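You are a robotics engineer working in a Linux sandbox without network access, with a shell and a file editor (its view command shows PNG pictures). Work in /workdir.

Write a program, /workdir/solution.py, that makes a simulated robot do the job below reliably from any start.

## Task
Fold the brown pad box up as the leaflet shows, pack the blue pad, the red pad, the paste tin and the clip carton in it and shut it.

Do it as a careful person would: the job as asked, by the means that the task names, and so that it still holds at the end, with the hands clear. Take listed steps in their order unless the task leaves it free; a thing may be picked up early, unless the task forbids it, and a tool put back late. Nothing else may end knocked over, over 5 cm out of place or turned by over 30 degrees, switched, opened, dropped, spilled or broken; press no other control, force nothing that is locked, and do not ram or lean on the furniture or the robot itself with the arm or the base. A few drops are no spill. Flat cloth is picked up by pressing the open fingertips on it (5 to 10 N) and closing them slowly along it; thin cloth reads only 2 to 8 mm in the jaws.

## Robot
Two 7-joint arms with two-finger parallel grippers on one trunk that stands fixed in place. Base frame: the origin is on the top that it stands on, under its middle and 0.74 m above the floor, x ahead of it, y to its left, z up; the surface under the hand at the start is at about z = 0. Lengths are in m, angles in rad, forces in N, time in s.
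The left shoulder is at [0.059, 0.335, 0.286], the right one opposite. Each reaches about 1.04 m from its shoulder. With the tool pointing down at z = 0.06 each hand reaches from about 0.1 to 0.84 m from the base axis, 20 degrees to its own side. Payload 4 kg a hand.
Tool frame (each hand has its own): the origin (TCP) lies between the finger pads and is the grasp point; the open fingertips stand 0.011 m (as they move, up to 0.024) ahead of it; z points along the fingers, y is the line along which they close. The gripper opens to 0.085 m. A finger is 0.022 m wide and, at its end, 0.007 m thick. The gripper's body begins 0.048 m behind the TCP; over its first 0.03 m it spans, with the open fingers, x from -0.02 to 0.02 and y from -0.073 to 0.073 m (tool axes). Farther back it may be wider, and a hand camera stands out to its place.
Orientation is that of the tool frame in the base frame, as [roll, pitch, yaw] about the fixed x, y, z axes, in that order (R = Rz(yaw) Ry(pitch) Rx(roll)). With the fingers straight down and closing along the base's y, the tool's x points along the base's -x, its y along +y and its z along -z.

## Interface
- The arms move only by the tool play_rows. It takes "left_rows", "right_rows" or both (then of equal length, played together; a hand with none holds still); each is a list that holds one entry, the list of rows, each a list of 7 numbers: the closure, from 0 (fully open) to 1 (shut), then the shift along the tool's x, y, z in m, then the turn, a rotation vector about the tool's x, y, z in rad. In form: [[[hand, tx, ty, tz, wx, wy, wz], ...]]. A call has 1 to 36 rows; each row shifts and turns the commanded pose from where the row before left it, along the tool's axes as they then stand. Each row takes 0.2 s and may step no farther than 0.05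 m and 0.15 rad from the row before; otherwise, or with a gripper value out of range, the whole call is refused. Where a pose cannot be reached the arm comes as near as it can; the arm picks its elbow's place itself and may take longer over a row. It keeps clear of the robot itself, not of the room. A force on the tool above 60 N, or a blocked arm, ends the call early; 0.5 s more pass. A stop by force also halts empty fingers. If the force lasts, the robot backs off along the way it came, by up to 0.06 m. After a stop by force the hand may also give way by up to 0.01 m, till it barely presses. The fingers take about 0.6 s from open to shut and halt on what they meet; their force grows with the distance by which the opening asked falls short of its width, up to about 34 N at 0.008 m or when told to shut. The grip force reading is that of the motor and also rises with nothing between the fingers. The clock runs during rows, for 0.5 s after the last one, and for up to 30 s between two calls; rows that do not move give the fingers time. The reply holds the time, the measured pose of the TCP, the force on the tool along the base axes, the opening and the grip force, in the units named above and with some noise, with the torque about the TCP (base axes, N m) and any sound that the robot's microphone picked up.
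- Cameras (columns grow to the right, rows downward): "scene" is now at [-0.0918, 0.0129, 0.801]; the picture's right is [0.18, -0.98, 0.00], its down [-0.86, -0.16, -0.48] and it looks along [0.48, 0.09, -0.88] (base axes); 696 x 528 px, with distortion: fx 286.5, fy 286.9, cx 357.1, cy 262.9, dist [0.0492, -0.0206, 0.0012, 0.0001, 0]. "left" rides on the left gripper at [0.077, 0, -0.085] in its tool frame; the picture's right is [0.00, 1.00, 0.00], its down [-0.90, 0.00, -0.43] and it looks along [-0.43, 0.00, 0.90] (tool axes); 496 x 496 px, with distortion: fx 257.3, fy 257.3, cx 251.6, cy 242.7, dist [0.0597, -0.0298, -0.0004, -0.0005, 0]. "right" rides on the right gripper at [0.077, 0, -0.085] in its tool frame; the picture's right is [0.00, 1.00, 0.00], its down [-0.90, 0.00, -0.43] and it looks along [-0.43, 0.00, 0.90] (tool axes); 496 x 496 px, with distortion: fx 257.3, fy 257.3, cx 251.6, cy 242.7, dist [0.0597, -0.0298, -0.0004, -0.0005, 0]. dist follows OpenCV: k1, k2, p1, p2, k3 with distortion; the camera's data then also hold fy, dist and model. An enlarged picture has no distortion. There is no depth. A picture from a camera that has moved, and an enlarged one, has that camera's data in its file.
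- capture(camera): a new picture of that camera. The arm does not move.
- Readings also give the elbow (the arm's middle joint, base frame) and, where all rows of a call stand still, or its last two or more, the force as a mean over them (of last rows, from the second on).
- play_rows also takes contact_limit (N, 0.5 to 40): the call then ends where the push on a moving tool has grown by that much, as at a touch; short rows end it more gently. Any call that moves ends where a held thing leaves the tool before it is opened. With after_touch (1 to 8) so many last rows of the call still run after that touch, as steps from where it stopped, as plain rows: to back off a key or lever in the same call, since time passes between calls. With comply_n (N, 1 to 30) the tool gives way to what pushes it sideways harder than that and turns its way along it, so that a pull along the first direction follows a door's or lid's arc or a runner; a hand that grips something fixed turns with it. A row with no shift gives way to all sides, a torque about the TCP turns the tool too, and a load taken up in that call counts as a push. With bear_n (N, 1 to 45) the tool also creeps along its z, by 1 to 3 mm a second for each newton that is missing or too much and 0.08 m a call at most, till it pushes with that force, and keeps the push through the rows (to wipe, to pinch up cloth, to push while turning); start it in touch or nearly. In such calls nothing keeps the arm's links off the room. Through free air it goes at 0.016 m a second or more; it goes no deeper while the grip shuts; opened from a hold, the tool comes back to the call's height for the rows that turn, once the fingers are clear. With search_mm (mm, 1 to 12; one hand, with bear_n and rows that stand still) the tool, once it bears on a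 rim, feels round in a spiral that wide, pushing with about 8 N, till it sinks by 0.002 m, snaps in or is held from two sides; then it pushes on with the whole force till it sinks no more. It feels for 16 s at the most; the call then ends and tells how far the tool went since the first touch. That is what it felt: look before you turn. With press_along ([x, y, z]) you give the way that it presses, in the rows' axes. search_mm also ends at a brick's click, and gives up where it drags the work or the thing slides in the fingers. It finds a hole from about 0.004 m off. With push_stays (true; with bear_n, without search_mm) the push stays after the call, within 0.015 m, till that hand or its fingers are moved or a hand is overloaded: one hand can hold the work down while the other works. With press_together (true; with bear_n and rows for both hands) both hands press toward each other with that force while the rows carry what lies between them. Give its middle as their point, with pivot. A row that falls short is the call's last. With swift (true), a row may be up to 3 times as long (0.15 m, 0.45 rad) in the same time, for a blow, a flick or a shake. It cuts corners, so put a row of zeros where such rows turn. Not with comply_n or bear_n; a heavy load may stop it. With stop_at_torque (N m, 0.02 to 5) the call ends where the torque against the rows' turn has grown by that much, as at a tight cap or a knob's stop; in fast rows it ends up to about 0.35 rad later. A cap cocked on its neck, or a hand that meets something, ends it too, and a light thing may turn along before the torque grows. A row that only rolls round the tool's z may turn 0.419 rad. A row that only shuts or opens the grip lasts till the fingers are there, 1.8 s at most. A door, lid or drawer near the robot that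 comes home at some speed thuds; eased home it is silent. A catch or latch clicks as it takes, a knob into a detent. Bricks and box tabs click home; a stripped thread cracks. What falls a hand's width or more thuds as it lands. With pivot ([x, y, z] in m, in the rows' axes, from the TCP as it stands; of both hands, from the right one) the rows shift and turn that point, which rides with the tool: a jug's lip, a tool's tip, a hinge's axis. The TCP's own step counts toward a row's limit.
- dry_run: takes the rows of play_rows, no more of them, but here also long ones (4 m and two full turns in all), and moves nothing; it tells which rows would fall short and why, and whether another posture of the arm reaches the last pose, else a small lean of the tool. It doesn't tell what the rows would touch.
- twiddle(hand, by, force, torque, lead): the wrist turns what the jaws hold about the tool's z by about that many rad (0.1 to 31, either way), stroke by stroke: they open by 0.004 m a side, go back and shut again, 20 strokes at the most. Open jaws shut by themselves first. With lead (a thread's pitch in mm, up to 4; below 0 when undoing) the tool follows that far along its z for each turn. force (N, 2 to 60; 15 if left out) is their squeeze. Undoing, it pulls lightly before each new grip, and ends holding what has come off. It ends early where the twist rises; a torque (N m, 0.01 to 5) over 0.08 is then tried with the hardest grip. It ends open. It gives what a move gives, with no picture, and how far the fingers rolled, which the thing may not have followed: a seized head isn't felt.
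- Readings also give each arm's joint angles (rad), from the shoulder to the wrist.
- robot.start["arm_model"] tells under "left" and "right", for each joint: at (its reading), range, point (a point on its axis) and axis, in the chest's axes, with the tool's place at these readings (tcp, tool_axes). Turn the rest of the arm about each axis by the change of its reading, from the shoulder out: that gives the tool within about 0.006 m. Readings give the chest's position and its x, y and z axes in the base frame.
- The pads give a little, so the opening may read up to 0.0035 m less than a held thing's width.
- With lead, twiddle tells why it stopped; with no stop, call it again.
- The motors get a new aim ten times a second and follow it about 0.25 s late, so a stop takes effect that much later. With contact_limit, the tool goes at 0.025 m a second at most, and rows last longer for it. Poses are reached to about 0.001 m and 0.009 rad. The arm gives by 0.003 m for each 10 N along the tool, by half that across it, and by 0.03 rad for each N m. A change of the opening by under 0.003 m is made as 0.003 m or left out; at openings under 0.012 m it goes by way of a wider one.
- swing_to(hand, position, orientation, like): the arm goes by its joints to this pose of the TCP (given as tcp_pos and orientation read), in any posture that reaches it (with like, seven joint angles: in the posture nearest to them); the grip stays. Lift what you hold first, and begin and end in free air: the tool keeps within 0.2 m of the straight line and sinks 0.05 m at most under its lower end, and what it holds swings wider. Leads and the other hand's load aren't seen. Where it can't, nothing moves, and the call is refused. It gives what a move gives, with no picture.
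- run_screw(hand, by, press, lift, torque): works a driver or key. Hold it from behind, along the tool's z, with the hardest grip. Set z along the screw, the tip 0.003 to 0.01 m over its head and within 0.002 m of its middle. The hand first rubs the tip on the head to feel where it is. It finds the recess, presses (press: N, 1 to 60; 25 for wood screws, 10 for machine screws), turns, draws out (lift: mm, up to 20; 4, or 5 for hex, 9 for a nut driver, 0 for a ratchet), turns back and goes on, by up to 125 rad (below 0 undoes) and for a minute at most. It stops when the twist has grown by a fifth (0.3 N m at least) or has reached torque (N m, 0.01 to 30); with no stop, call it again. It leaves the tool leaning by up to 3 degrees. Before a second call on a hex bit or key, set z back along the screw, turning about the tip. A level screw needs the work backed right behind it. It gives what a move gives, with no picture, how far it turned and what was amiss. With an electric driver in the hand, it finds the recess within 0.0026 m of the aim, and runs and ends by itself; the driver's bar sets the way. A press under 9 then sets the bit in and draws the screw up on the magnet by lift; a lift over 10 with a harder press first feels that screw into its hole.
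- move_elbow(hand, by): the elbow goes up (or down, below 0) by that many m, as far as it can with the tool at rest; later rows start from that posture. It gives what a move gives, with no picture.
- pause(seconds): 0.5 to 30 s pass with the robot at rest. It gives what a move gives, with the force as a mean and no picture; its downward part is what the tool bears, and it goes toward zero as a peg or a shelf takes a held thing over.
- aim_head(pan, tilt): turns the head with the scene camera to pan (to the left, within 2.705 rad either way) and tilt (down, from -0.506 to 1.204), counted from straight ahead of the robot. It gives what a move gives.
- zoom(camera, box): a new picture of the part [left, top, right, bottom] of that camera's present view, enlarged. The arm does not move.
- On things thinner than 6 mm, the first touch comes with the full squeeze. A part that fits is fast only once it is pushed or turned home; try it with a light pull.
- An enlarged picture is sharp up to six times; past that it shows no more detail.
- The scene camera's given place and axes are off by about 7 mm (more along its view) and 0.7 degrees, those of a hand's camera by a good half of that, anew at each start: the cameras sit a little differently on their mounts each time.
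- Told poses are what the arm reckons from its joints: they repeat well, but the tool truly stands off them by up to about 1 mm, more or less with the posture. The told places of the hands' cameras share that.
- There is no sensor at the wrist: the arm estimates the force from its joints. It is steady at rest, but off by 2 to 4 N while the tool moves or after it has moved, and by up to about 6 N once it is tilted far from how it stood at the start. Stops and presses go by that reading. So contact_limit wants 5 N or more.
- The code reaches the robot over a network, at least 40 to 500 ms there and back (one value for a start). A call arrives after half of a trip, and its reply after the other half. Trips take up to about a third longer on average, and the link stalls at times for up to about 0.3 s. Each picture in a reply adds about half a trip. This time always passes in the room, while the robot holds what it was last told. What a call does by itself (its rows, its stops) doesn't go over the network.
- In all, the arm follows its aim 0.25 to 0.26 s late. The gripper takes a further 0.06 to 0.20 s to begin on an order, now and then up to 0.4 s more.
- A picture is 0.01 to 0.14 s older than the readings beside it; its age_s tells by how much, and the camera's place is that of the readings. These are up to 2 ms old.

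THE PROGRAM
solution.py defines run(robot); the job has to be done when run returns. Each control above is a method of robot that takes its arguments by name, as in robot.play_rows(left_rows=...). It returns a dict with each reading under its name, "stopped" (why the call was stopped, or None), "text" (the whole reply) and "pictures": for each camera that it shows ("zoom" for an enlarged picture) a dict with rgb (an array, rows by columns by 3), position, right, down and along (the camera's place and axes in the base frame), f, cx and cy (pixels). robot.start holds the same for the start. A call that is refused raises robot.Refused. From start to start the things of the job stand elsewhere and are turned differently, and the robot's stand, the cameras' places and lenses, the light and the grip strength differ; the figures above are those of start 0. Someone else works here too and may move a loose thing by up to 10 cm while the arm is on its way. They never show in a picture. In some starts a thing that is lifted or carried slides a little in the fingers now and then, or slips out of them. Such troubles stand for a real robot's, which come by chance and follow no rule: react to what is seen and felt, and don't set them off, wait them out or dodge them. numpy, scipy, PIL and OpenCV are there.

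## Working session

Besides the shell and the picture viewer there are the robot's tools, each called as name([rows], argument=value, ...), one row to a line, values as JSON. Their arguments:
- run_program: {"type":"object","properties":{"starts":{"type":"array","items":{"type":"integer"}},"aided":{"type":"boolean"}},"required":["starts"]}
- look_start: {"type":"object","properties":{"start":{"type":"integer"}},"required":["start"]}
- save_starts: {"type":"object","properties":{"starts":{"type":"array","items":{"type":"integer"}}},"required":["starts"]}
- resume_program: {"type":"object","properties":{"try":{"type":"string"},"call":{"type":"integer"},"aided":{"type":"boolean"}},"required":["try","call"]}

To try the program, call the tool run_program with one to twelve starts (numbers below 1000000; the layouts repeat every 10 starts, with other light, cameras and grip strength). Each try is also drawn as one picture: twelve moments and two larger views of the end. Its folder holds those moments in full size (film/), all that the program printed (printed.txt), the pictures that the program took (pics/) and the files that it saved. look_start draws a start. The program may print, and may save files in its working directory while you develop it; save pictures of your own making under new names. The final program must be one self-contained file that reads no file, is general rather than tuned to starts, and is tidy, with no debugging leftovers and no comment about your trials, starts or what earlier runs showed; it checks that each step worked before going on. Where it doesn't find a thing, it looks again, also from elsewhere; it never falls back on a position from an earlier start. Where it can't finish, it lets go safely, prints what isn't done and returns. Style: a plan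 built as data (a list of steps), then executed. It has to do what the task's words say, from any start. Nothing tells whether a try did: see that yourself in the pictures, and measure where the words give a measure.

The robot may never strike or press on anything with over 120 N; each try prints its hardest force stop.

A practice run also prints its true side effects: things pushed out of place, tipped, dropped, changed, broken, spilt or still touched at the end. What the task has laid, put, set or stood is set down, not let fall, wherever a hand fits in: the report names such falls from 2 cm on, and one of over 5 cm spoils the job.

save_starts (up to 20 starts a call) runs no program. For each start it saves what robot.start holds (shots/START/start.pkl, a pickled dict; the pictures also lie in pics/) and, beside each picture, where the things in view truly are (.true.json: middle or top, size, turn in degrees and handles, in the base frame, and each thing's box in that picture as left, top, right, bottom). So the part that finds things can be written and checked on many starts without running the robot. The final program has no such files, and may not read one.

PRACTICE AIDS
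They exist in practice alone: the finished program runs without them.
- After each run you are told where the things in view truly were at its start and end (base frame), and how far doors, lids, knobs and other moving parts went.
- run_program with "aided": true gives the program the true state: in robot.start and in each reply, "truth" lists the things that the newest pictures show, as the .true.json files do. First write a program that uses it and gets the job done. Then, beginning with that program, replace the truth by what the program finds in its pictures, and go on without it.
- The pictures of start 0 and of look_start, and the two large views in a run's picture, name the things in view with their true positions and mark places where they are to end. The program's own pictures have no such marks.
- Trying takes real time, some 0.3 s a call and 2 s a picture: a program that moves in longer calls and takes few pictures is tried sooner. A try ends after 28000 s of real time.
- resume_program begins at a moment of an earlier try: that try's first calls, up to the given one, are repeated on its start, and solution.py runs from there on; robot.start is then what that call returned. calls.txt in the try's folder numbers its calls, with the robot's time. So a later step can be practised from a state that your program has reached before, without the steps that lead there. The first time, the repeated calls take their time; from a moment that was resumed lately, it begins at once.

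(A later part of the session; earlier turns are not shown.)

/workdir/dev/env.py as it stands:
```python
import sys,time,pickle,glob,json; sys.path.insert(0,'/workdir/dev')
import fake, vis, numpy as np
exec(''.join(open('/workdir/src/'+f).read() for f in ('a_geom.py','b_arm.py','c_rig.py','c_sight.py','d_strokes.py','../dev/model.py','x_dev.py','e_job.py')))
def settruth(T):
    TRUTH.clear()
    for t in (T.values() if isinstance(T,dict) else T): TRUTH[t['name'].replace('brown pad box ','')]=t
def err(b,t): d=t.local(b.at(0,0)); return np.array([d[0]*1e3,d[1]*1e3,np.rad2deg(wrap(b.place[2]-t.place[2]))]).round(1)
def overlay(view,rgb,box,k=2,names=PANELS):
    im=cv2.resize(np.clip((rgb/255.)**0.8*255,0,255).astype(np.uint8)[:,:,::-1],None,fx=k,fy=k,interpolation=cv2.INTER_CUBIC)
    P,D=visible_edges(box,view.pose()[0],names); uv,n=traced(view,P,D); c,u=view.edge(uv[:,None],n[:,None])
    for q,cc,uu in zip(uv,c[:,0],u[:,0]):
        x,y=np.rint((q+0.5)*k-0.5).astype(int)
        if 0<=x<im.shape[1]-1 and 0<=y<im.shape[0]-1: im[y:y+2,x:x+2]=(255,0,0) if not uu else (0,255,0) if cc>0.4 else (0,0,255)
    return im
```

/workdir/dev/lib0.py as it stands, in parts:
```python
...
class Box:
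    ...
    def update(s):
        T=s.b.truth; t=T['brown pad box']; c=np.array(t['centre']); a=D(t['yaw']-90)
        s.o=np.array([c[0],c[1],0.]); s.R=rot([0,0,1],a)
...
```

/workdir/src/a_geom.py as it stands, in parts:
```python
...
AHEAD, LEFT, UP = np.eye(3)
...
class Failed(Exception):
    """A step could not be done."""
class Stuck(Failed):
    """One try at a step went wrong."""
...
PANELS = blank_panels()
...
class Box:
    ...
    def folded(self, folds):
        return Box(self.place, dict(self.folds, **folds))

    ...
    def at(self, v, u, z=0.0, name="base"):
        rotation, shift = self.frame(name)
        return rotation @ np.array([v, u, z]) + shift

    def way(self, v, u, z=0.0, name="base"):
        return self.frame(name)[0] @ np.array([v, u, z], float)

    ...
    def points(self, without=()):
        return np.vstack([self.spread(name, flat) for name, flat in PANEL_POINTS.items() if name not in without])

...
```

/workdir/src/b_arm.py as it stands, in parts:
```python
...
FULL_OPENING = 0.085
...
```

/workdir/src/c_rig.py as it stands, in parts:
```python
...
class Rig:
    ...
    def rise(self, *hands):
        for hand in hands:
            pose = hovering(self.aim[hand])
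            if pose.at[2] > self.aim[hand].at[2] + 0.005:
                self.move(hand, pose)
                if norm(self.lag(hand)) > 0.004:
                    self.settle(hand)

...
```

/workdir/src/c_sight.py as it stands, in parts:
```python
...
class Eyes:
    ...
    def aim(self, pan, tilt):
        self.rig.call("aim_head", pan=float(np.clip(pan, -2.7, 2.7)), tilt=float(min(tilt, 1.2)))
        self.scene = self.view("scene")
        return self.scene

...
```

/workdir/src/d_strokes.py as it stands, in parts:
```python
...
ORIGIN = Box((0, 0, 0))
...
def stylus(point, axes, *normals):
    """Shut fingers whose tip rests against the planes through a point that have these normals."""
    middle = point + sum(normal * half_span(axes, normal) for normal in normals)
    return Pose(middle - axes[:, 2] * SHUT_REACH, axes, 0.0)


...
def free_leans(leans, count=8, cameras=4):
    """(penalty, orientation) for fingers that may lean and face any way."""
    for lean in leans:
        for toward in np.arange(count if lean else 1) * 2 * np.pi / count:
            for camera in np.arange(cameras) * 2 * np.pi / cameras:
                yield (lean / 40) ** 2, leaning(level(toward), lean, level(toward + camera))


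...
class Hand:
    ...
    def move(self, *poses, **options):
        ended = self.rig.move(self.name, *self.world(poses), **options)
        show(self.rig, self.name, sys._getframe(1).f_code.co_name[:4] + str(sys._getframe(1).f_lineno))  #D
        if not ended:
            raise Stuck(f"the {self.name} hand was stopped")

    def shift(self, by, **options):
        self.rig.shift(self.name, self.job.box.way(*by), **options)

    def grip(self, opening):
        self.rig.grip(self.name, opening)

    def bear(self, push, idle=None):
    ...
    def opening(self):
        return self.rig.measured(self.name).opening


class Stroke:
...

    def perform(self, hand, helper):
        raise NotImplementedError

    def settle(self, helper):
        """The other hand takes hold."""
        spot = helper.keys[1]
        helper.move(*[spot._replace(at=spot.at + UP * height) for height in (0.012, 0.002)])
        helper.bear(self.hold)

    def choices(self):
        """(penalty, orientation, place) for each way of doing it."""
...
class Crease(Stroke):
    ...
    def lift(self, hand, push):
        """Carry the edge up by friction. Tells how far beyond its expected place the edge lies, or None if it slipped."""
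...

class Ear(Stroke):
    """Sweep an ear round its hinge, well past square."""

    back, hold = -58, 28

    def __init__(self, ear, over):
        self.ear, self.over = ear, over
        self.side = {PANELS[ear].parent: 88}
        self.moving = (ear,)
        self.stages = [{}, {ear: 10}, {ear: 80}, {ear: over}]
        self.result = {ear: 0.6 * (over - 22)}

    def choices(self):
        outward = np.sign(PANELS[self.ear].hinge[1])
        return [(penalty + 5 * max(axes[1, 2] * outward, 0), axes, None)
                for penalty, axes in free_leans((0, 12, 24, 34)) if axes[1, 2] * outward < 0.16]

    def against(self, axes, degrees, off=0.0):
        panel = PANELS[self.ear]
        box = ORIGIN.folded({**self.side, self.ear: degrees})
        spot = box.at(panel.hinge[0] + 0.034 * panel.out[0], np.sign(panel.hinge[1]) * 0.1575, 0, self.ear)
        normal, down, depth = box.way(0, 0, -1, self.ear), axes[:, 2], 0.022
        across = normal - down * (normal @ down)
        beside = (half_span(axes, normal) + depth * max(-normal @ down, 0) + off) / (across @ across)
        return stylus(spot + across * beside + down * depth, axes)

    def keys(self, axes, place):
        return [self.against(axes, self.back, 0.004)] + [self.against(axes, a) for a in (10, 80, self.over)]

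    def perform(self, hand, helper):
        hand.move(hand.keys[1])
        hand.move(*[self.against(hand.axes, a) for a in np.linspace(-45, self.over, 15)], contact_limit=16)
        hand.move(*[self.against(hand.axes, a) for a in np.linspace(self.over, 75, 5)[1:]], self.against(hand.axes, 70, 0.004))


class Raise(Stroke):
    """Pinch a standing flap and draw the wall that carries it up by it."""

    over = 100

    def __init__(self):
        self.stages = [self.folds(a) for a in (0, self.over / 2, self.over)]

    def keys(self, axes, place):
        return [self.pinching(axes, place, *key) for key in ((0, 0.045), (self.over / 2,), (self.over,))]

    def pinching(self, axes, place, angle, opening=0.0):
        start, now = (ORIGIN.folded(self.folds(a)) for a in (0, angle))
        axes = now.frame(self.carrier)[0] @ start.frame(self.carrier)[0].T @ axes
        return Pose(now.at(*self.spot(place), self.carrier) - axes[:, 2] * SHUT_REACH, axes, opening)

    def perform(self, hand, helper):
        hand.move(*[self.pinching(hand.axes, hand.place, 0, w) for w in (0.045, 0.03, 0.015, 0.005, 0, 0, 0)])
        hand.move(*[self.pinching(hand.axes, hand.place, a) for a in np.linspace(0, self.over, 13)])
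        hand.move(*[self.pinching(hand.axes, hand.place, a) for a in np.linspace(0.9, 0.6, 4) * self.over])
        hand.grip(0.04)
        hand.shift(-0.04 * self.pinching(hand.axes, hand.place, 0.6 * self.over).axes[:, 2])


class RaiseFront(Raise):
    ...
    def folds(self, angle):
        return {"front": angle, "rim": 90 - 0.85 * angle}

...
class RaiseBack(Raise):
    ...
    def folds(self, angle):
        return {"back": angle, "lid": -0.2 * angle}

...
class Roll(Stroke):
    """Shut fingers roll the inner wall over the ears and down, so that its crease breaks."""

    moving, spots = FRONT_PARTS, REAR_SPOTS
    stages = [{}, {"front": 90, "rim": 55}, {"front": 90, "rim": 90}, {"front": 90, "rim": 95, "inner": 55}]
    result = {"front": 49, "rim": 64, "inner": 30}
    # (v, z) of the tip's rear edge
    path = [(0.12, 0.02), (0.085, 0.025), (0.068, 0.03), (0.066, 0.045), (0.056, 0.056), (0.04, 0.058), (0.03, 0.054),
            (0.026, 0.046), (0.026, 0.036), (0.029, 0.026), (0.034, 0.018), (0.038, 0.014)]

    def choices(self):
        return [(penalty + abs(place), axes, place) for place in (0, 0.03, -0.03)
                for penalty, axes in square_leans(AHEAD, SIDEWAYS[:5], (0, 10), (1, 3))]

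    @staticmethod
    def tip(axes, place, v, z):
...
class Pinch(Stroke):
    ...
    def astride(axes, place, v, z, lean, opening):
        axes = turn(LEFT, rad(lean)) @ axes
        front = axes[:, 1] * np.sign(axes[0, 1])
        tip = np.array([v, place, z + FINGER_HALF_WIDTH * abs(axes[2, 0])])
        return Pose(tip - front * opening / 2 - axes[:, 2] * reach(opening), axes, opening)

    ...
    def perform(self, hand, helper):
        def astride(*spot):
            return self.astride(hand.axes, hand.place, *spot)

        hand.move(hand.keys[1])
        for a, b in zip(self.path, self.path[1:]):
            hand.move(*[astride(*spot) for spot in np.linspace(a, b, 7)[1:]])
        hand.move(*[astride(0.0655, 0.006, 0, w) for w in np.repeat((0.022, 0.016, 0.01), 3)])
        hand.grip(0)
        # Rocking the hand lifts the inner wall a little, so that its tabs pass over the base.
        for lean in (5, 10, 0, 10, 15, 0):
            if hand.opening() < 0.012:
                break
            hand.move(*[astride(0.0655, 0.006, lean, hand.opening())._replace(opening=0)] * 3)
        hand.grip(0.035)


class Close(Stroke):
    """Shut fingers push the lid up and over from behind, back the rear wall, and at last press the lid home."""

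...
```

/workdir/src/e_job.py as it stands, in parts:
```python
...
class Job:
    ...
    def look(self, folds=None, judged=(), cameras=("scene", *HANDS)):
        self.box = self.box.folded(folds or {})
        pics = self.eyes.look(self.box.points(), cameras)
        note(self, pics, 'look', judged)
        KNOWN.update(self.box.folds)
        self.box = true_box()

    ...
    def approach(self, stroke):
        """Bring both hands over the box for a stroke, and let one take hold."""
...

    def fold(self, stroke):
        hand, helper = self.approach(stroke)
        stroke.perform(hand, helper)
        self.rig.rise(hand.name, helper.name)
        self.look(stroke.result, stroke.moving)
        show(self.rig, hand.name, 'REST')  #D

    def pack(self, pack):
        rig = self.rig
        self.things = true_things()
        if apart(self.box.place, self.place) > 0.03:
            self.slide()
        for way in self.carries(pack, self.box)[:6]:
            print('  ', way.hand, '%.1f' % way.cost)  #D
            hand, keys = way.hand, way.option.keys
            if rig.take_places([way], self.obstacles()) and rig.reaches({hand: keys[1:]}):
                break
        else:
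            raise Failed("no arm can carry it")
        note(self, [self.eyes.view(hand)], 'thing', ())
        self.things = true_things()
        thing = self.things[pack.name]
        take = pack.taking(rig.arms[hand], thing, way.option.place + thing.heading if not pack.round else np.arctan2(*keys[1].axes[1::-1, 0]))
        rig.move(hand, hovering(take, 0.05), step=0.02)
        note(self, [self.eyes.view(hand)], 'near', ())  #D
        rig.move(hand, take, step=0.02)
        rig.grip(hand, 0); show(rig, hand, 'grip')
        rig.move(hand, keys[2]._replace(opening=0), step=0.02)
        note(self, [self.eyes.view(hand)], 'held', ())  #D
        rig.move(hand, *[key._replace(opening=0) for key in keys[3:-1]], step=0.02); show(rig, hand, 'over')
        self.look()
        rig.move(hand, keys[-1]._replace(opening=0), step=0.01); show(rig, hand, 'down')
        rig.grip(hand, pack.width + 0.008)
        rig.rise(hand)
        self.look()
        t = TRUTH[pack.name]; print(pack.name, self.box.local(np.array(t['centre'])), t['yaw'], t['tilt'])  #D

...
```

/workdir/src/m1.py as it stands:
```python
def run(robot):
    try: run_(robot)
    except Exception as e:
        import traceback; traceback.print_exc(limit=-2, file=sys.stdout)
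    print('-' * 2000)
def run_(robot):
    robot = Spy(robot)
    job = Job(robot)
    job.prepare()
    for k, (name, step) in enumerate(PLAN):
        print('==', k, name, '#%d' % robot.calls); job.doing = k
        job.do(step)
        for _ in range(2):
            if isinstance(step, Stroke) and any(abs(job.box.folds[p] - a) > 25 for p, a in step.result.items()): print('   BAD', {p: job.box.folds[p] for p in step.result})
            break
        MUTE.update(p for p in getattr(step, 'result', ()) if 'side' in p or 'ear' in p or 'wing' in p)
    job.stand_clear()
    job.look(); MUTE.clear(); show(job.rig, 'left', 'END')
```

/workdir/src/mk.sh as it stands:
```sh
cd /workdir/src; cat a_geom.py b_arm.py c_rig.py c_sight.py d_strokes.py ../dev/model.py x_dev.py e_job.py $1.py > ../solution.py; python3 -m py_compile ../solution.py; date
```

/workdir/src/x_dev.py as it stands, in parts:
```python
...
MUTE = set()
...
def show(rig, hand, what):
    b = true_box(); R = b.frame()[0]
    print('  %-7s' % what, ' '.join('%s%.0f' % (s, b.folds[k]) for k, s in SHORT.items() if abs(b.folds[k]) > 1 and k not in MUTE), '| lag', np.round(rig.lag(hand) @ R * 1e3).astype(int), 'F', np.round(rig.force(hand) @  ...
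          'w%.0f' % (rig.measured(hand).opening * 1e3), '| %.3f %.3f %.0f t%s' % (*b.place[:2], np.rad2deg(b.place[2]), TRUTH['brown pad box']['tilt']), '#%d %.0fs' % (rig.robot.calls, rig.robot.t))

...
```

```bash
cd /workdir; grep -v '^-*$' runs/049_start16/printed.txt | cut -c1-200 | sed -n '/== 2 /,$p' | head -110
```

```text
== 2 turn the left front ear in #159
  costs ['1.5', '1.5', '1.6', '1.6', '1.7']
   left z[-0.   -0.21 -0.98] x[ 0.   1.  -0.2] None c1.4 right z[ 0.  0. -1.] x[-0. -1.  0.] (0, 0) c0.1
  sett1065 lfe-32 rfe-29 lbe-32 rbe-31 | lag [-1  0 -1] F [-1 -1  0] w0 | 0.383 -0.193 -42 t0 #168 250s
  perf1234 lfe-32 rfe-29 lbe-32 rbe-31 | lag [0 0 0] F [ 2  1 -1] w0 | 0.383 -0.193 -42 t0 #173 254s
  perf1235 lfe144 rfe-29 lbe-32 rbe-31 | lag [0 0 0] F [ 1 -2  0] w0 | 0.383 -0.193 -42 t0 #174 260s
  perf1236 lfe73 rfe-29 lbe-32 rbe-31 | lag [-1  0  0] F [ 1 -1  0] w0 | 0.383 -0.193 -42 t0 #175 262s
  REST    lfe73 rfe-29 lbe-32 rbe-31 | lag [0 0 0] F [0 0 0] w0 | 0.383 -0.193 -42 t0 #180 264s
== 3 turn the right front ear in #180
  costs ['0.4', '0.5', '0.6', '0.7', '0.7']
   right z[-0.21  0.   -0.98] x[-0. -1.  0.] None c0.2 left z[ 0.  0. -1.] x[0. 1. 0.] (0, 0.035) c0.1
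  sett1065 rfe-29 lbe-32 rbe-31 | lag [0 0 0] F [1 0 1] w0 | 0.383 -0.193 -42 t0 #189 275s
  perf1234 rfe-29 lbe-32 rbe-30 | lag [0 0 0] F [ 0 -1  0] w0 | 0.384 -0.194 -42 t0 #196 280s
  perf1235 rfe147 lbe-32 rbe-30 | lag [0 0 0] F [ 0 -1 -2] w0 | 0.384 -0.194 -42 t0 #197 286s
  perf1236 rfe74 lbe-32 rbe-30 | lag [ 0 -1  0] F [ 0  1 -3] w0 | 0.384 -0.194 -42 t0 #198 288s
  REST    rfe74 lbe-32 rbe-30 | lag [0 0 0] F [ 0 -1 -2] w0 | 0.384 -0.194 -42 t0 #203 291s
== 4 turn the left back ear in #203
  costs ['0.2', '0.2', '0.3', '0.3', '0.3']
   left z[-0.   -0.21 -0.98] x[ 0.   1.  -0.2] None c0.1 right z[ 0.  0. -1.] x[-0. -1.  0.] (0, 0) c0.1
  sett1065 lbe-32 rbe-30 | lag [0 0 0] F [ 0 -1  0] w0 | 0.384 -0.194 -42 t0 #212 301s
  perf1234 lbe-32 rbe-30 | lag [0 0 0] F [0 0 0] w0 | 0.384 -0.194 -42 t0 #217 305s
  perf1235 lbe155 rbe-30 | lag [0 0 0] F [ 0 -1 -1] w0 | 0.384 -0.194 -42 t0 #218 312s
  perf1236 lbe79 rbe-30 | lag [-1  0  0] F [1 0 0] w0 | 0.384 -0.194 -42 t0 #219 313s
  REST    lbe79 rbe-30 | lag [-1  0  0] F [ 2  1 -1] w0 | 0.384 -0.194 -42 t0 #224 316s
== 5 turn the right back ear in #224
  costs ['1.0', '1.0', '1.1', '1.2', '1.2']
   left z[ 0.41 -0.   -0.91] x[0. 1. 0.] None c0.6 right z[ 0.  0. -1.] x[1. 0. 0.] (0.035, 0) c0.2
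  sett1065 rbe-30 | lag [-1 -1  0] F [-1 -1  0] w0 | 0.384 -0.194 -42 t0 #234 330s
  perf1234 rbe-30 | lag [0 0 0] F [0 1 0] w0 | 0.384 -0.194 -42 t0 #239 334s
  perf1235 rbe160 | lag [ 0 -1  1] F [ 0  1 -1] w0 | 0.384 -0.194 -42 t0 #240 341s
  perf1236 rbe81 | lag [0 0 0] F [ 0  1 -2] w0 | 0.384 -0.194 -42 t0 #241 342s
  REST    rbe81 | lag [0 0 0] F [ 0 -1 -1] w0 | 0.384 -0.194 -42 t0 #246 345s
== 6 crease the top of the front wall #246
  costs ['0.5', '0.5', '0.6', '0.6', '0.6']
   right z[ 0.    0.26 -0.97] x[1. 0. 0.] -0.03 c0.4 left z[ 0.  0. -1.] x[0. 1. 0.] (-0.04, -0.035) c0.1
  sett1065  | lag [ 0  0 -1] F [-1  0  0] w0 | 0.384 -0.194 -42 t0 #255 358s
  foll1166  | lag [13 -1  2] F [16  0 -2] w0 | 0.385 -0.195 -42 t0 #262 365s
  foll1166 F2 R2 I1 | lag [13  0  3] F [17  0 -2] w0 | 0.385 -0.195 -42 t0 #263 366s
  foll1166 F2 R2 I2 | lag [15 -1  3] F [18 -1 -1] w0 | 0.385 -0.195 -42 t0 #264 367s
  foll1166 F4 R8 I8 | lag [15 -1  4] F [18 -2  0] w0 | 0.385 -0.195 -42 t0 #265 368s
  foll1166 R24 I15 | lag [14  0  6] F [16 -2  4] w0 | 0.385 -0.195 -42 t0 #266 369s
  foll1166 R54 I15 | lag [8 0 5] F [ 8 -1  5] w0 | 0.385 -0.195 -42 t0 #267 370s
   beyond -0.0005829043994426616
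  foll1166 R24 | lag [0 0 0] F [-1  0 -1] w0 | 0.385 -0.196 -42 t0 #268 372s
  foll1166 F8 R125 I9 | lag [3 1 2] F [ 4 -1  1] w0 | 0.385 -0.196 -42 t0 #269 375s
  foll1166 R64 I1 | lag [ 0 -1  0] F [-2 -1 -2] w0 | 0.385 -0.196 -42 t0 #270 377s
  REST    R63 I1 | lag [0 0 0] F [-1 -2 -1] w0 | 0.385 -0.195 -42 t0 #275 380s
== 7 raise the front wall #275
  costs ['1.6', '1.6', '1.7', '1.7', '1.7']
   right z[ 0.  0. -1.] x[0. 1. 0.] -0.03 c0.1 left z[ 0.33 -0.33 -0.88] x[-0.6  0.6 -0.5] (-0.02, 0.025) c0.6
  sett1065 R63 I1 | lag [-1  0  0] F [ 1  1 -1] w0 | 0.385 -0.195 -42 t0 #284 392s
  perf1256 F1 R85 I3 | lag [0 0 0] F [-1 -2  1] w3 | 0.386 -0.196 -43 t0 #290 400s
  perf1257 F93 R21 I-6 | lag [ 4 -1 -1] F [ 8  0 -8] w4 | 0.386 -0.197 -42 t0 #291 403s
  perf1258 F61 R40 I-2 | lag [ 0 -1  0] F [-1 -4 -4] w3 | 0.386 -0.197 -42 t0 #292 404s
  REST    F45 R45 | lag [0 0 0] F [-1 -2 -1] w41 | 0.386 -0.196 -42 t0 #298 409s
== 8 roll the front wall over the ears #298
  costs ['0.5', '0.7', '0.7', '0.7', '0.7']
   right z[ 0.  0. -1.] x[0. 1. 0.] -0.03 c0.1 left z[ 0.18 -0.18 -0.97] x[-0.7  0.7 -0.3] (-0.045, 0.03) c0.2
  sett1065 F45 R45 | lag [0 0 0] F [2 1 0] w0 | 0.386 -0.196 -42 t0 #307 419s
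  perf1322 F41 R59 I2 | lag [0 0 0] F [ 0 -1  1] w0 | 0.386 -0.197 -43 t0 #314 424s
   STOP stopped in row 14 (left hand): the force on the tool passed its limit at 60 N (the readings are from after the stop); the commanded pose is now the measured one
  perf1323 F81 R58 | lag [0 0 0] F [ 1 -3  6] w0 | 0.387 -0.198 -43 t0 #315 428s
Traceback (most recent call last):
  File "solution.py", line 1323, in perform
    hand.move(*[self.tip(hand.axes, hand.place, *spot) for spot in self.path[:9]], step=0.007)
    ~~~~~~~~~^^^^^^^^^^^^^^^^^^^^^^^^^^^^^^^^^^^^^^^^^^^^^^^^^^^^^^^^^^^^^^^^^^^^^^^^^^^^^^^^^
  File "solution.py", line 1025, in move
    raise Stuck(f"the {self.name} hand was stopped")
<run_path>.Stuck: the right hand was stopped
```

View /workdir/runs/050_start16/film.png

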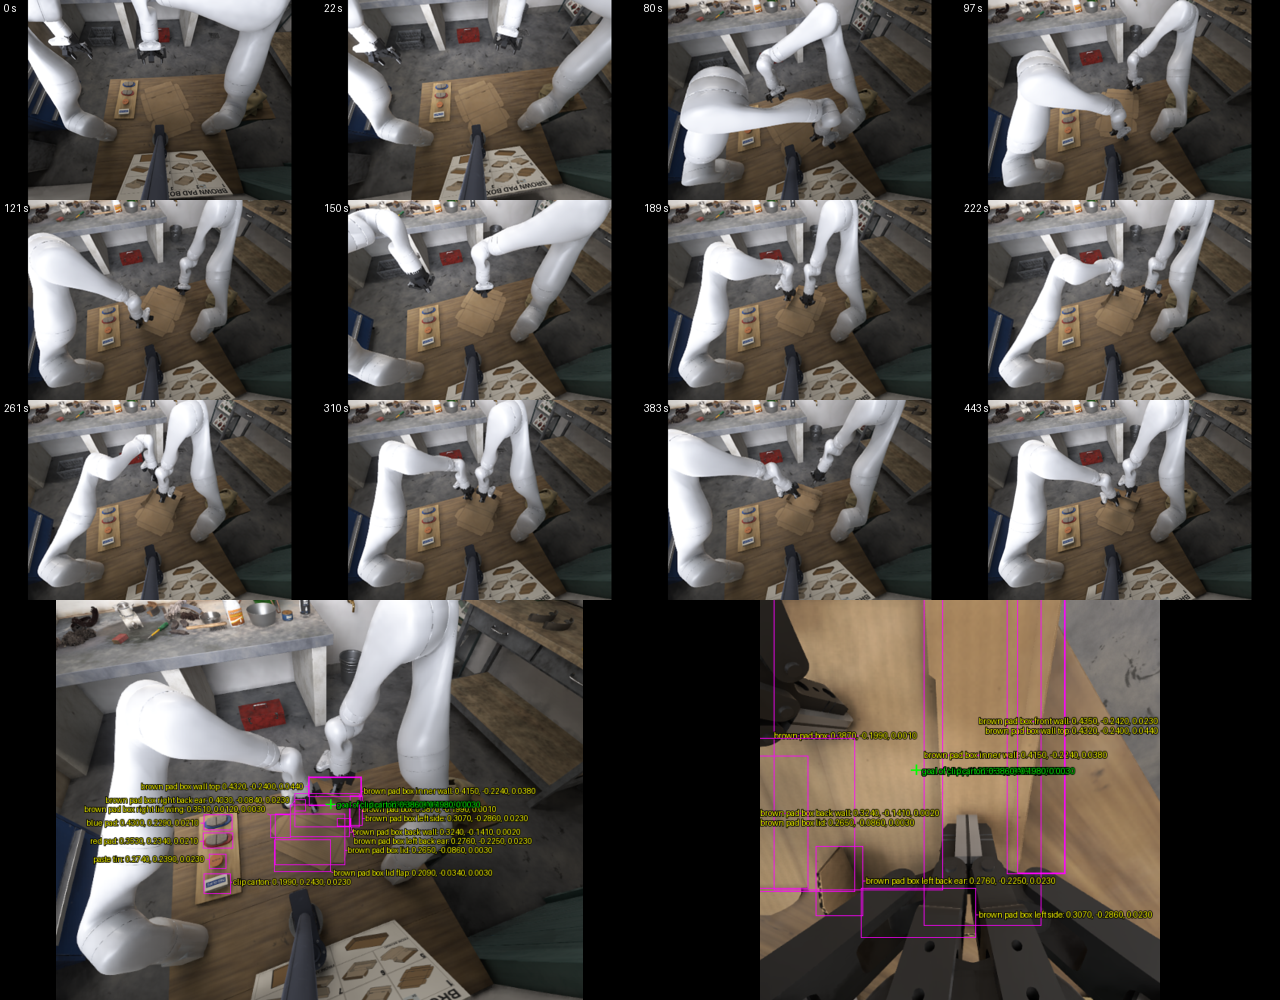

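```bash
cd /workdir; grep -v '^-*$' runs/046_start14/printed.txt | cut -c1-200 | sed -n '/== 7 /,/== 10 /p' | head -70; ls runs/050_start16/pics | tail -5; cat dev/folds.py
```

```text
== 7 raise the front wall #414
  costs ['1.2', '1.2', '1.2', '1.3', '1.3']
   right z[ 0.    0.26 -0.97] x[-0.  -1.  -0.3] 0 c0.2 left z[ 0.18 -0.18 -0.97] x[-0.7  0.7 -0.3] (-0.02, 0.055) c0.1
  sett1019 R62 I3 | lag [ 0  1 -1] F [0 0 1] w0 | 0.371 -0.089 41 t0 #423 585s
  perf1201 F2 R84 I5 | lag [0 0 0] F [ 2 -3  0] w3 | 0.371 -0.090 41 t0 #429 593s
  perf1202 F91 R20 I-4 | lag [ 2 -3 -2] F [ 5 -6 -6] w3 | 0.370 -0.093 40 t0 #430 596s
  perf1203 F59 R40 | lag [-2 -4 -2] F [-4 -6 -3] w3 | 0.370 -0.093 40 t0 #431 598s
  REST    F44 R44 | lag [0 0 0] F [-1 -2  1] w41 | 0.370 -0.092 40 t0 #437 602s
== 8 roll the front wall over the ears #437
  costs ['0.5', '0.5', '0.5', '0.6', '0.6']
   right z[ 0.    0.26 -0.97] x[-0.  -1.  -0.3] -0.03 c0.2 left z[ 0.  0. -1.] x[-1.  0.  0.] (-0.02, 0.06) c0.1
  sett1019 F44 R44 | lag [0 0 0] F [ 0 -1 -1] w0 | 0.370 -0.092 40 t0 #446 615s
  perf1266 F34 R69 I4 | lag [-1  0  0] F [ 0 -1  2] w0 | 0.370 -0.093 40 t0 #452 621s
  perf1267 F90 R97 I10 | lag [ 0 -1  2] F [1 0 5] w0 | 0.370 -0.094 40 t0 #453 627s
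  perf1269 F91 R99 I26 | lag [ 0 -1  5] F [-3  0 13] w0 | 0.370 -0.094 40 t0 #454 628s
  perf1269 F91 R99 I51 | lag [-4  0  5] F [-8 -2 13] w0 | 0.370 -0.094 40 t0 #455 629s
  perf1269 F90 R99 I56 | lag [-7  0  7] F [-14  -3  20] w0 | 0.370 -0.094 40 t0 #456 630s
  perf1272 F34 R78 I32 | lag [0 0 1] F [-2 -2  2] w0 | 0.371 -0.094 40 t0 #457 633s
  REST    F41 R57 I26 | lag [0 0 0] F [-1 -2 -1] w0 | 0.370 -0.094 40 t0 #462 635s
== 9 press its tabs into the slots #462
  costs ['0.5', '0.6', '0.6', '0.6', '0.6']
   left z[ 0.  0. -1.] x[-0. -1.  0.] 0.03 c0.1 right z[ 0.18  0.18 -0.97] x[-0.7 -0.7 -0.3] (-0.02, -0.06) c0.2
  sett1019 F41 R57 I26 | lag [-1  0  0] F [-3 -2  0] w0 | 0.370 -0.094 40 t0 #471 649s
  perf1304 F41 R57 I26 | lag [-1  0  0] F [-1  0  0] w85 | 0.371 -0.094 40 t0 #476 654s
  perf1306 F55 R56 I26 | lag [0 0 0] F [ 0 -1 -1] w85 | 0.371 -0.094 40 t0 #477 656s
  perf1306 F86 R56 I26 | lag [2 0 0] F [ 4 -2 -2] w85 | 0.371 -0.094 40 t0 #478 658s
  perf1306 F88 R55 I26 | lag [1 0 1] F [2 0 0] w44 | 0.371 -0.094 40 t0 #479 660s
  perf1306 F89 R63 I27 | lag [1 0 1] F [2 0 2] w38 | 0.371 -0.094 40 t0 #480 662s
  perf1306 F91 R82 I33 | lag [ 0 -1  2] F [3 0 4] w34 | 0.371 -0.094 40 t0 #481 664s
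  perf1306 F90 R97 I40 | lag [ 1 -2  3] F [3 1 6] w30 | 0.371 -0.094 40 t0 #482 666s
  perf1306 F91 R98 I50 | lag [ 0 -1  3] F [1 0 7] w30 | 0.371 -0.094 40 t0 #483 668s
  perf1307 F89 R77 I91 | lag [-3 -1  3] F [-2 -1  9] w17 | 0.371 -0.094 40 t0 #484 671s
    >> heard: click, click
  REST    F89 R83 I96 | lag [ 0  0 -1] F [-1  0  0] w35 | 0.371 -0.094 40 t0 #491 678s
== 10 fold the left wing of the lid up #491
344_scene.json
344_scene.png
345_right.json
345_right.png
import sys; sys.path.insert(0,'/workdir/dev')
from env import *
for d in sys.argv[1:]:
    print(d); last=None
    for f in sorted(glob.glob(f'/workdir/runs/{d}/snap_*look.pkl')):
        s=pickle.load(open(f,'rb'))
        if not s['judged']: continue
        settruth(s['truth']); b=true_box()
        print(f[-13:-9],s['step'],' '.join('%s%.0f'%(t,b.folds[k]) for k,t in SHORT.items() if abs(b.folds[k])>1))
```

```bash
cd /workdir/src; python3 - <<'EOF'
import re
s=open('d_strokes.py').read()
a=s.index('class Ear(Stroke):'); b=s.index('class Raise(Stroke):')
s=s[:a]+'''class Ear(Stroke):
    """Sweep an ear round its hinge, well past square."""

    back, hold = -58, 28

    def __init__(self, ear, over):
        self.ear, self.over, self.panel = ear, over, PANELS[ear]
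        self.length = np.ptp(self.panel.outline, axis=0)[0]
        self.moving = (ear,)
        self.stages = [{}, {ear: 10}, {ear: 80}, {ear: over}]
        self.result = {ear: 0.6 * (over - 27)}

    def turned(self, degrees):
        return ORIGIN.folded({self.panel.parent: 88, self.ear: degrees})

    def choices(self):
        normals = np.array([self.turned(degrees).way(0, 0, -1, self.ear) for degrees in (0, 35)])
        over_the_ear = [(max((normals @ axes[:, 2]).max(), 0), penalty, axes) for penalty, axes in free_leans((0, 12, 24, 34))]
        return [(penalty + 5 * over, axes, None) for over, penalty, axes in over_the_ear if over < 0.18]

    def against(self, axes, degrees, off=0.0):
        """The tip low on the ear and far from its hinge, where the push does not bend the side over."""
        box, (v, u) = self.turned(degrees), self.panel.hinge
        radius = np.interp(degrees, (60, 110), (self.length - 0.01, 0.036))
        spot = box.at(v + radius * np.sign(v), 0.127 * np.sign(u), 0, self.ear)
        normal, down = box.way(0, 0, -1, self.ear), axes[:, 2]
        return stylus(spot + normal * (0.03 * max(normal @ down, 0) / -down[2] + off), axes, normal, UP)

    def keys(self, axes, place):
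        return [self.against(axes, self.back, 0.004)] + [self.against(axes, a) for a in (10, 80, self.over)]

    def perform(self, hand, helper):
        hand.move(hand.keys[1])
        hand.move(*[self.against(hand.axes, a) for a in np.linspace(-45, self.over, 15)], contact_limit=20)
        hand.move(*[self.against(hand.axes, a) for a in np.linspace(self.over, 75, 5)[1:]], self.against(hand.axes, 70, 0.004))


'''+s[b:]
s=s.replace('''    result = {"front": 49, "rim": 64, "inner": 30}
    # (v, z) of the tip's rear edge
    path = [(0.12, 0.02), (0.085, 0.025), (0.068, 0.03), (0.066, 0.045),''','''    result, hold = {"front": 41, "rim": 57, "inner": 26}, 28
    # (v, z) of the tip's rear edge
    path = [(0.12, 0.02), (0.085, 0.025), (0.072, 0.034), (0.066, 0.046),''')
s=s.replace('''    def perform(self, hand, helper):
        for push in self.edge * np.array([1, 1.25, 1.5]):
            beyond = self.lift(hand, push)
            if beyond is not None:
                break
            hand.shift(UP * 0.006)
        else:
            raise Stuck(f"the {self.flap} slipped off the fingertip")
        print('   beyond', beyond)  #D
''','''    def loosen(self, hand):
        for push in self.edge * np.array([1, 1.25, 1.5]):
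            beyond = self.lift(hand, push)
            if beyond is not None:
                return beyond
            hand.shift(UP * 0.006)
        raise Stuck(f"the {self.flap} slipped off the fingertip")

    def perform(self, hand, helper):
        beyond = self.loosen(hand) if hand.job.box.folds[self.flap] < 15 else 0.0
        print('   beyond', beyond)  #D
''')
s=s.replace('''    def perform(self, hand, helper):
        raise NotImplementedError

''','''    def perform(self, hand, helper):
        raise NotImplementedError

    def let_go(self, hand):
        """Free the hand that works, after a stroke that went wrong."""

    def done(self, folds):
        return all(folds[name] > angle - 15 for name, angle in self.result.items())

''')
s=s.replace('''        hand.grip(0.04)
        hand.shift(-0.04 * self.pinching(hand.axes, hand.place, 0.6 * self.over).axes[:, 2])
''','''        self.let_go(hand)

    def let_go(self, hand):
        hand.grip(0.04)
        hand.withdraw(0.04)
''')
s=s.replace('''            hand.move(*[astride(0.0655, 0.006, lean, hand.opening())._replace(opening=0)] * 3)
        hand.grip(0.035)
''','''            hand.move(*[astride(0.0655, 0.006, lean, hand.opening())._replace(opening=0)] * 3)
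        hand.grip(0.035 if hand.opening() < 0.012 else FULL_OPENING)

    def let_go(self, hand):
        hand.grip(FULL_OPENING)
''')
s=s.replace('''    def grip(self, opening):
        self.rig.grip(self.name, opening)
''','''    def withdraw(self, by):
        self.rig.shift(self.name, -by * self.rig.aim[self.name].axes[:, 2])

    def grip(self, opening):
        self.rig.grip(self.name, opening)
''')
open('d_strokes.py','w').write(s)
s=open('e_job.py').read()
a=s.index('    def fold(self, stroke):'); b=s.index('    def pack(self, pack):')
s=s[:a]+'''    def fold(self, stroke):
        """Do a stroke, and again till the box shows its result."""
        for _ in range(4):
            hand, helper = self.approach(stroke)
            try:
                stroke.perform(hand, helper)
            except Stuck as trouble:
                print(f"  {trouble}")
                stroke.let_go(hand)
            self.rig.rise(hand.name, helper.name)
            self.look(stroke.result, stroke.moving)
            show(self.rig, hand.name, 'REST')  #D
            if stroke.done(self.box.folds):
                return
            print('   AGAIN')  #D
        raise Failed("the card does not stay as it should")

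'''+s[b:]
s=s.replace('''        pics = self.eyes.look(self.box.points(), cameras)
''','''        pics = self.eyes.look(self.box.points(), cameras[::-1])
''')
open('e_job.py','w').write(s)
s=open('m1.py').read()
a=s.index("        for _ in range(2):"); b=s.index("        MUTE.update")
s=s[:a]+s[b:]
s=s.replace("if 'side' in p or 'ear' in p or 'wing' in p)","if 'wing' in p or k == 9)\n        if k == 9: MUTE.update(('left back ear', 'right back ear'))")
open('m1.py','w').write(s)
EOF
sh mk.sh m1; cat ../dev/ksim.py | head -60; cat ../dev/env.py
```

```text
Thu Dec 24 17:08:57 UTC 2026
"""kinematic run of the whole plan"""
import sys; sys.path.insert(0,'/workdir/dev')
import env, pano3
from pano3 import *
class K:
    class Refused(Exception): pass
    def __init__(s,n):
        s.start=fake.start(n); s.calls=0; s.t=0; s.swings=0; s.refused=0; s.short=0
        s.arms={h:Arm(s.start['arm_model'][h],np.array(s.start['chest position'])) for h in HANDS}
        s.q={h:np.array(s.start[h+'_joint angles']) for h in HANDS}; s.w={h:0.085 for h in HANDS}; s.worst=1
    def reply(s):
        r=dict(stopped=None,text='',t=0); s.calls+=1
        for h in HANDS:
            tcp,ax,pts,_=s.arms[h].forward(s.q[h])
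            r.update({h+'_tcp_pos':tcp,h+'_orientation':Rotation.from_matrix(ax).as_euler('xyz'),h+'_gripper_width':s.w[h],h+'_contact_force':np.zeros(3),h+'_joint angles':s.q[h],h+'_elbow':pts[3]})
        return r
    def selfroom(s,h,Q,qo):
        C,r=s.arms[h].spheres(Q,s.w[h]); o=OTHER[h]
        return np.minimum(to_capsules(C,r,MAST)+0.004,gap(C,r,*s.arms[o].spheres(qo,s.w[o]))-0.006)
    def swing_to(s,hand,position,orientation,like):
        if s.selfroom(hand,np.linspace(s.q[hand],like,20),s.q[OTHER[hand]]).min()<0: s.refused+=1; raise s.Refused()
        s.swings+=1; s.q[hand]=np.array(like); return s.reply()
    def follow(s,kw):
        q=dict(s.q); bad=False; aim={h:s.arms[h].forward(q[h])[:2] for h in HANDS}; w=dict(s.w)
        hs=[h for h in HANDS if h+'_rows' in kw]
        for i in range(len(kw[hs[0]+'_rows'][0])):
            for h in hs:
                row=kw[h+'_rows'][0][i]; p0,R0=aim[h]; n=int(max(norm(row[1:4])/0.04,norm(row[4:])/0.14))+1
                w[h]=float(np.interp(row[0],[0,1],[0.085,0]))
                for f in np.arange(1,n+1)/n:
                    p=p0+R0@row[1:4]*f; R=R0@Rotation.from_rotvec(np.array(row[4:])*f).as_matrix()
                    for _ in range(3):
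                        tcp,ax,pts,axs=s.arms[h].forward(q[h]); J=np.vstack([np.cross(axs,tcp-pts).T,0.3*axs.T])
                        e=np.concatenate([p-tcp,0.3*Rotation.from_matrix(R@ax.T).as_rotvec()])
                        q[h]=np.clip(q[h]+J.T@np.linalg.solve(J@J.T+1e-5*np.eye(6),e),s.arms[h].low,s.arms[h].high)
                    bad|=norm(e)>0.01
                aim[h]=p,R
        return q,w,bad
    def play_rows(s,**kw):
        s.q,s.w,bad=s.follow(kw); s.short+=bad; return s.reply()
    def dry_run(s,**kw): return dict(text='fall short' if s.follow(kw)[2] else '')
def main(n):
    bench=bench_of(n).bench; k=K(n); job=Job(k); job.rig.bench=bench; job.box=true_box(); job.things=true_things()
    env.show=lambda *a:None; env.note=lambda *a:None; env.true_things=lambda:job.things
    def look(folds=None,*a,**kw): job.box=job.box.folded(folds or {})
    job.look=look; job.eyes.view=lambda c:None; job.eyes.look=lambda *a:[]; job.eyes.face=lambda p:None
    def perf(self,*hands):
        for h in hands[::-1]: h.rig.move(h.name,*h.world(h.keys[1:] if h is hands[0] or self.together else h.keys[1:2]))
    for c in (Crease,Ear,Raise,Roll,Pinch,Close,Slide,Tow): c.perform=perf; c.settle=lambda self,h:None
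    job.calibrate(('left',)); job.places=job.choose_places([s for _,s in PLAN]); job.place=job.places[0]; job.slide(); job.calibrate(HANDS)
    print('prepared',k.swings,k.refused,k.short)
    for i,(name,step) in enumerate(PLAN):
        t=time.time(); a=k.swings,k.refused,k.short; job.do(step); print('==',i,name,'swings %d refused %d short %d'%(k.swings-a[0],k.refused-a[1],k.short-a[2]),'%.1fs'%(time.time()-t),k.q['left'].round(1),k.q['right'].round(1))
    job.stand_clear(); print('total',k.swings,k.refused,k.short,k.q)
main(int(sys.argv[1]))
import sys,time,pickle,glob,json; sys.path.insert(0,'/workdir/dev')
import fake, vis, numpy as np
exec(''.join(open('/workdir/src/'+f).read() for f in ('a_geom.py','b_arm.py','c_rig.py','c_sight.py','d_strokes.py','../dev/model.py','x_dev.py','e_job.py')))
def settruth(T):
    TRUTH.clear()
    for t in (T.values() if isinstance(T,dict) else T): TRUTH[t['name'].replace('brown pad box ','')]=t
def err(b,t): d=t.local(b.at(0,0)); return np.array([d[0]*1e3,d[1]*1e3,np.rad2deg(wrap(b.place[2]-t.place[2]))]).round(1)
def overlay(view,rgb,box,k=2,names=PANELS):
    im=cv2.resize(np.clip((rgb/255.)**0.8*255,0,255).astype(np.uint8)[:,:,::-1],None,fx=k,fy=k,interpolation=cv2.INTER_CUBIC)
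    P,D=visible_edges(box,view.pose()[0],names); uv,n=traced(view,P,D); c,u=view.edge(uv[:,None],n[:,None])
    for q,cc,uu in zip(uv,c[:,0],u[:,0]):
        x,y=np.rint((q+0.5)*k-0.5).astype(int)
        if 0<=x<im.shape[1]-1 and 0<=y<im.shape[0]-1: im[y:y+2,x:x+2]=(255,0,0) if not uu else (0,255,0) if cc>0.4 else (0,0,255)
    return im
```

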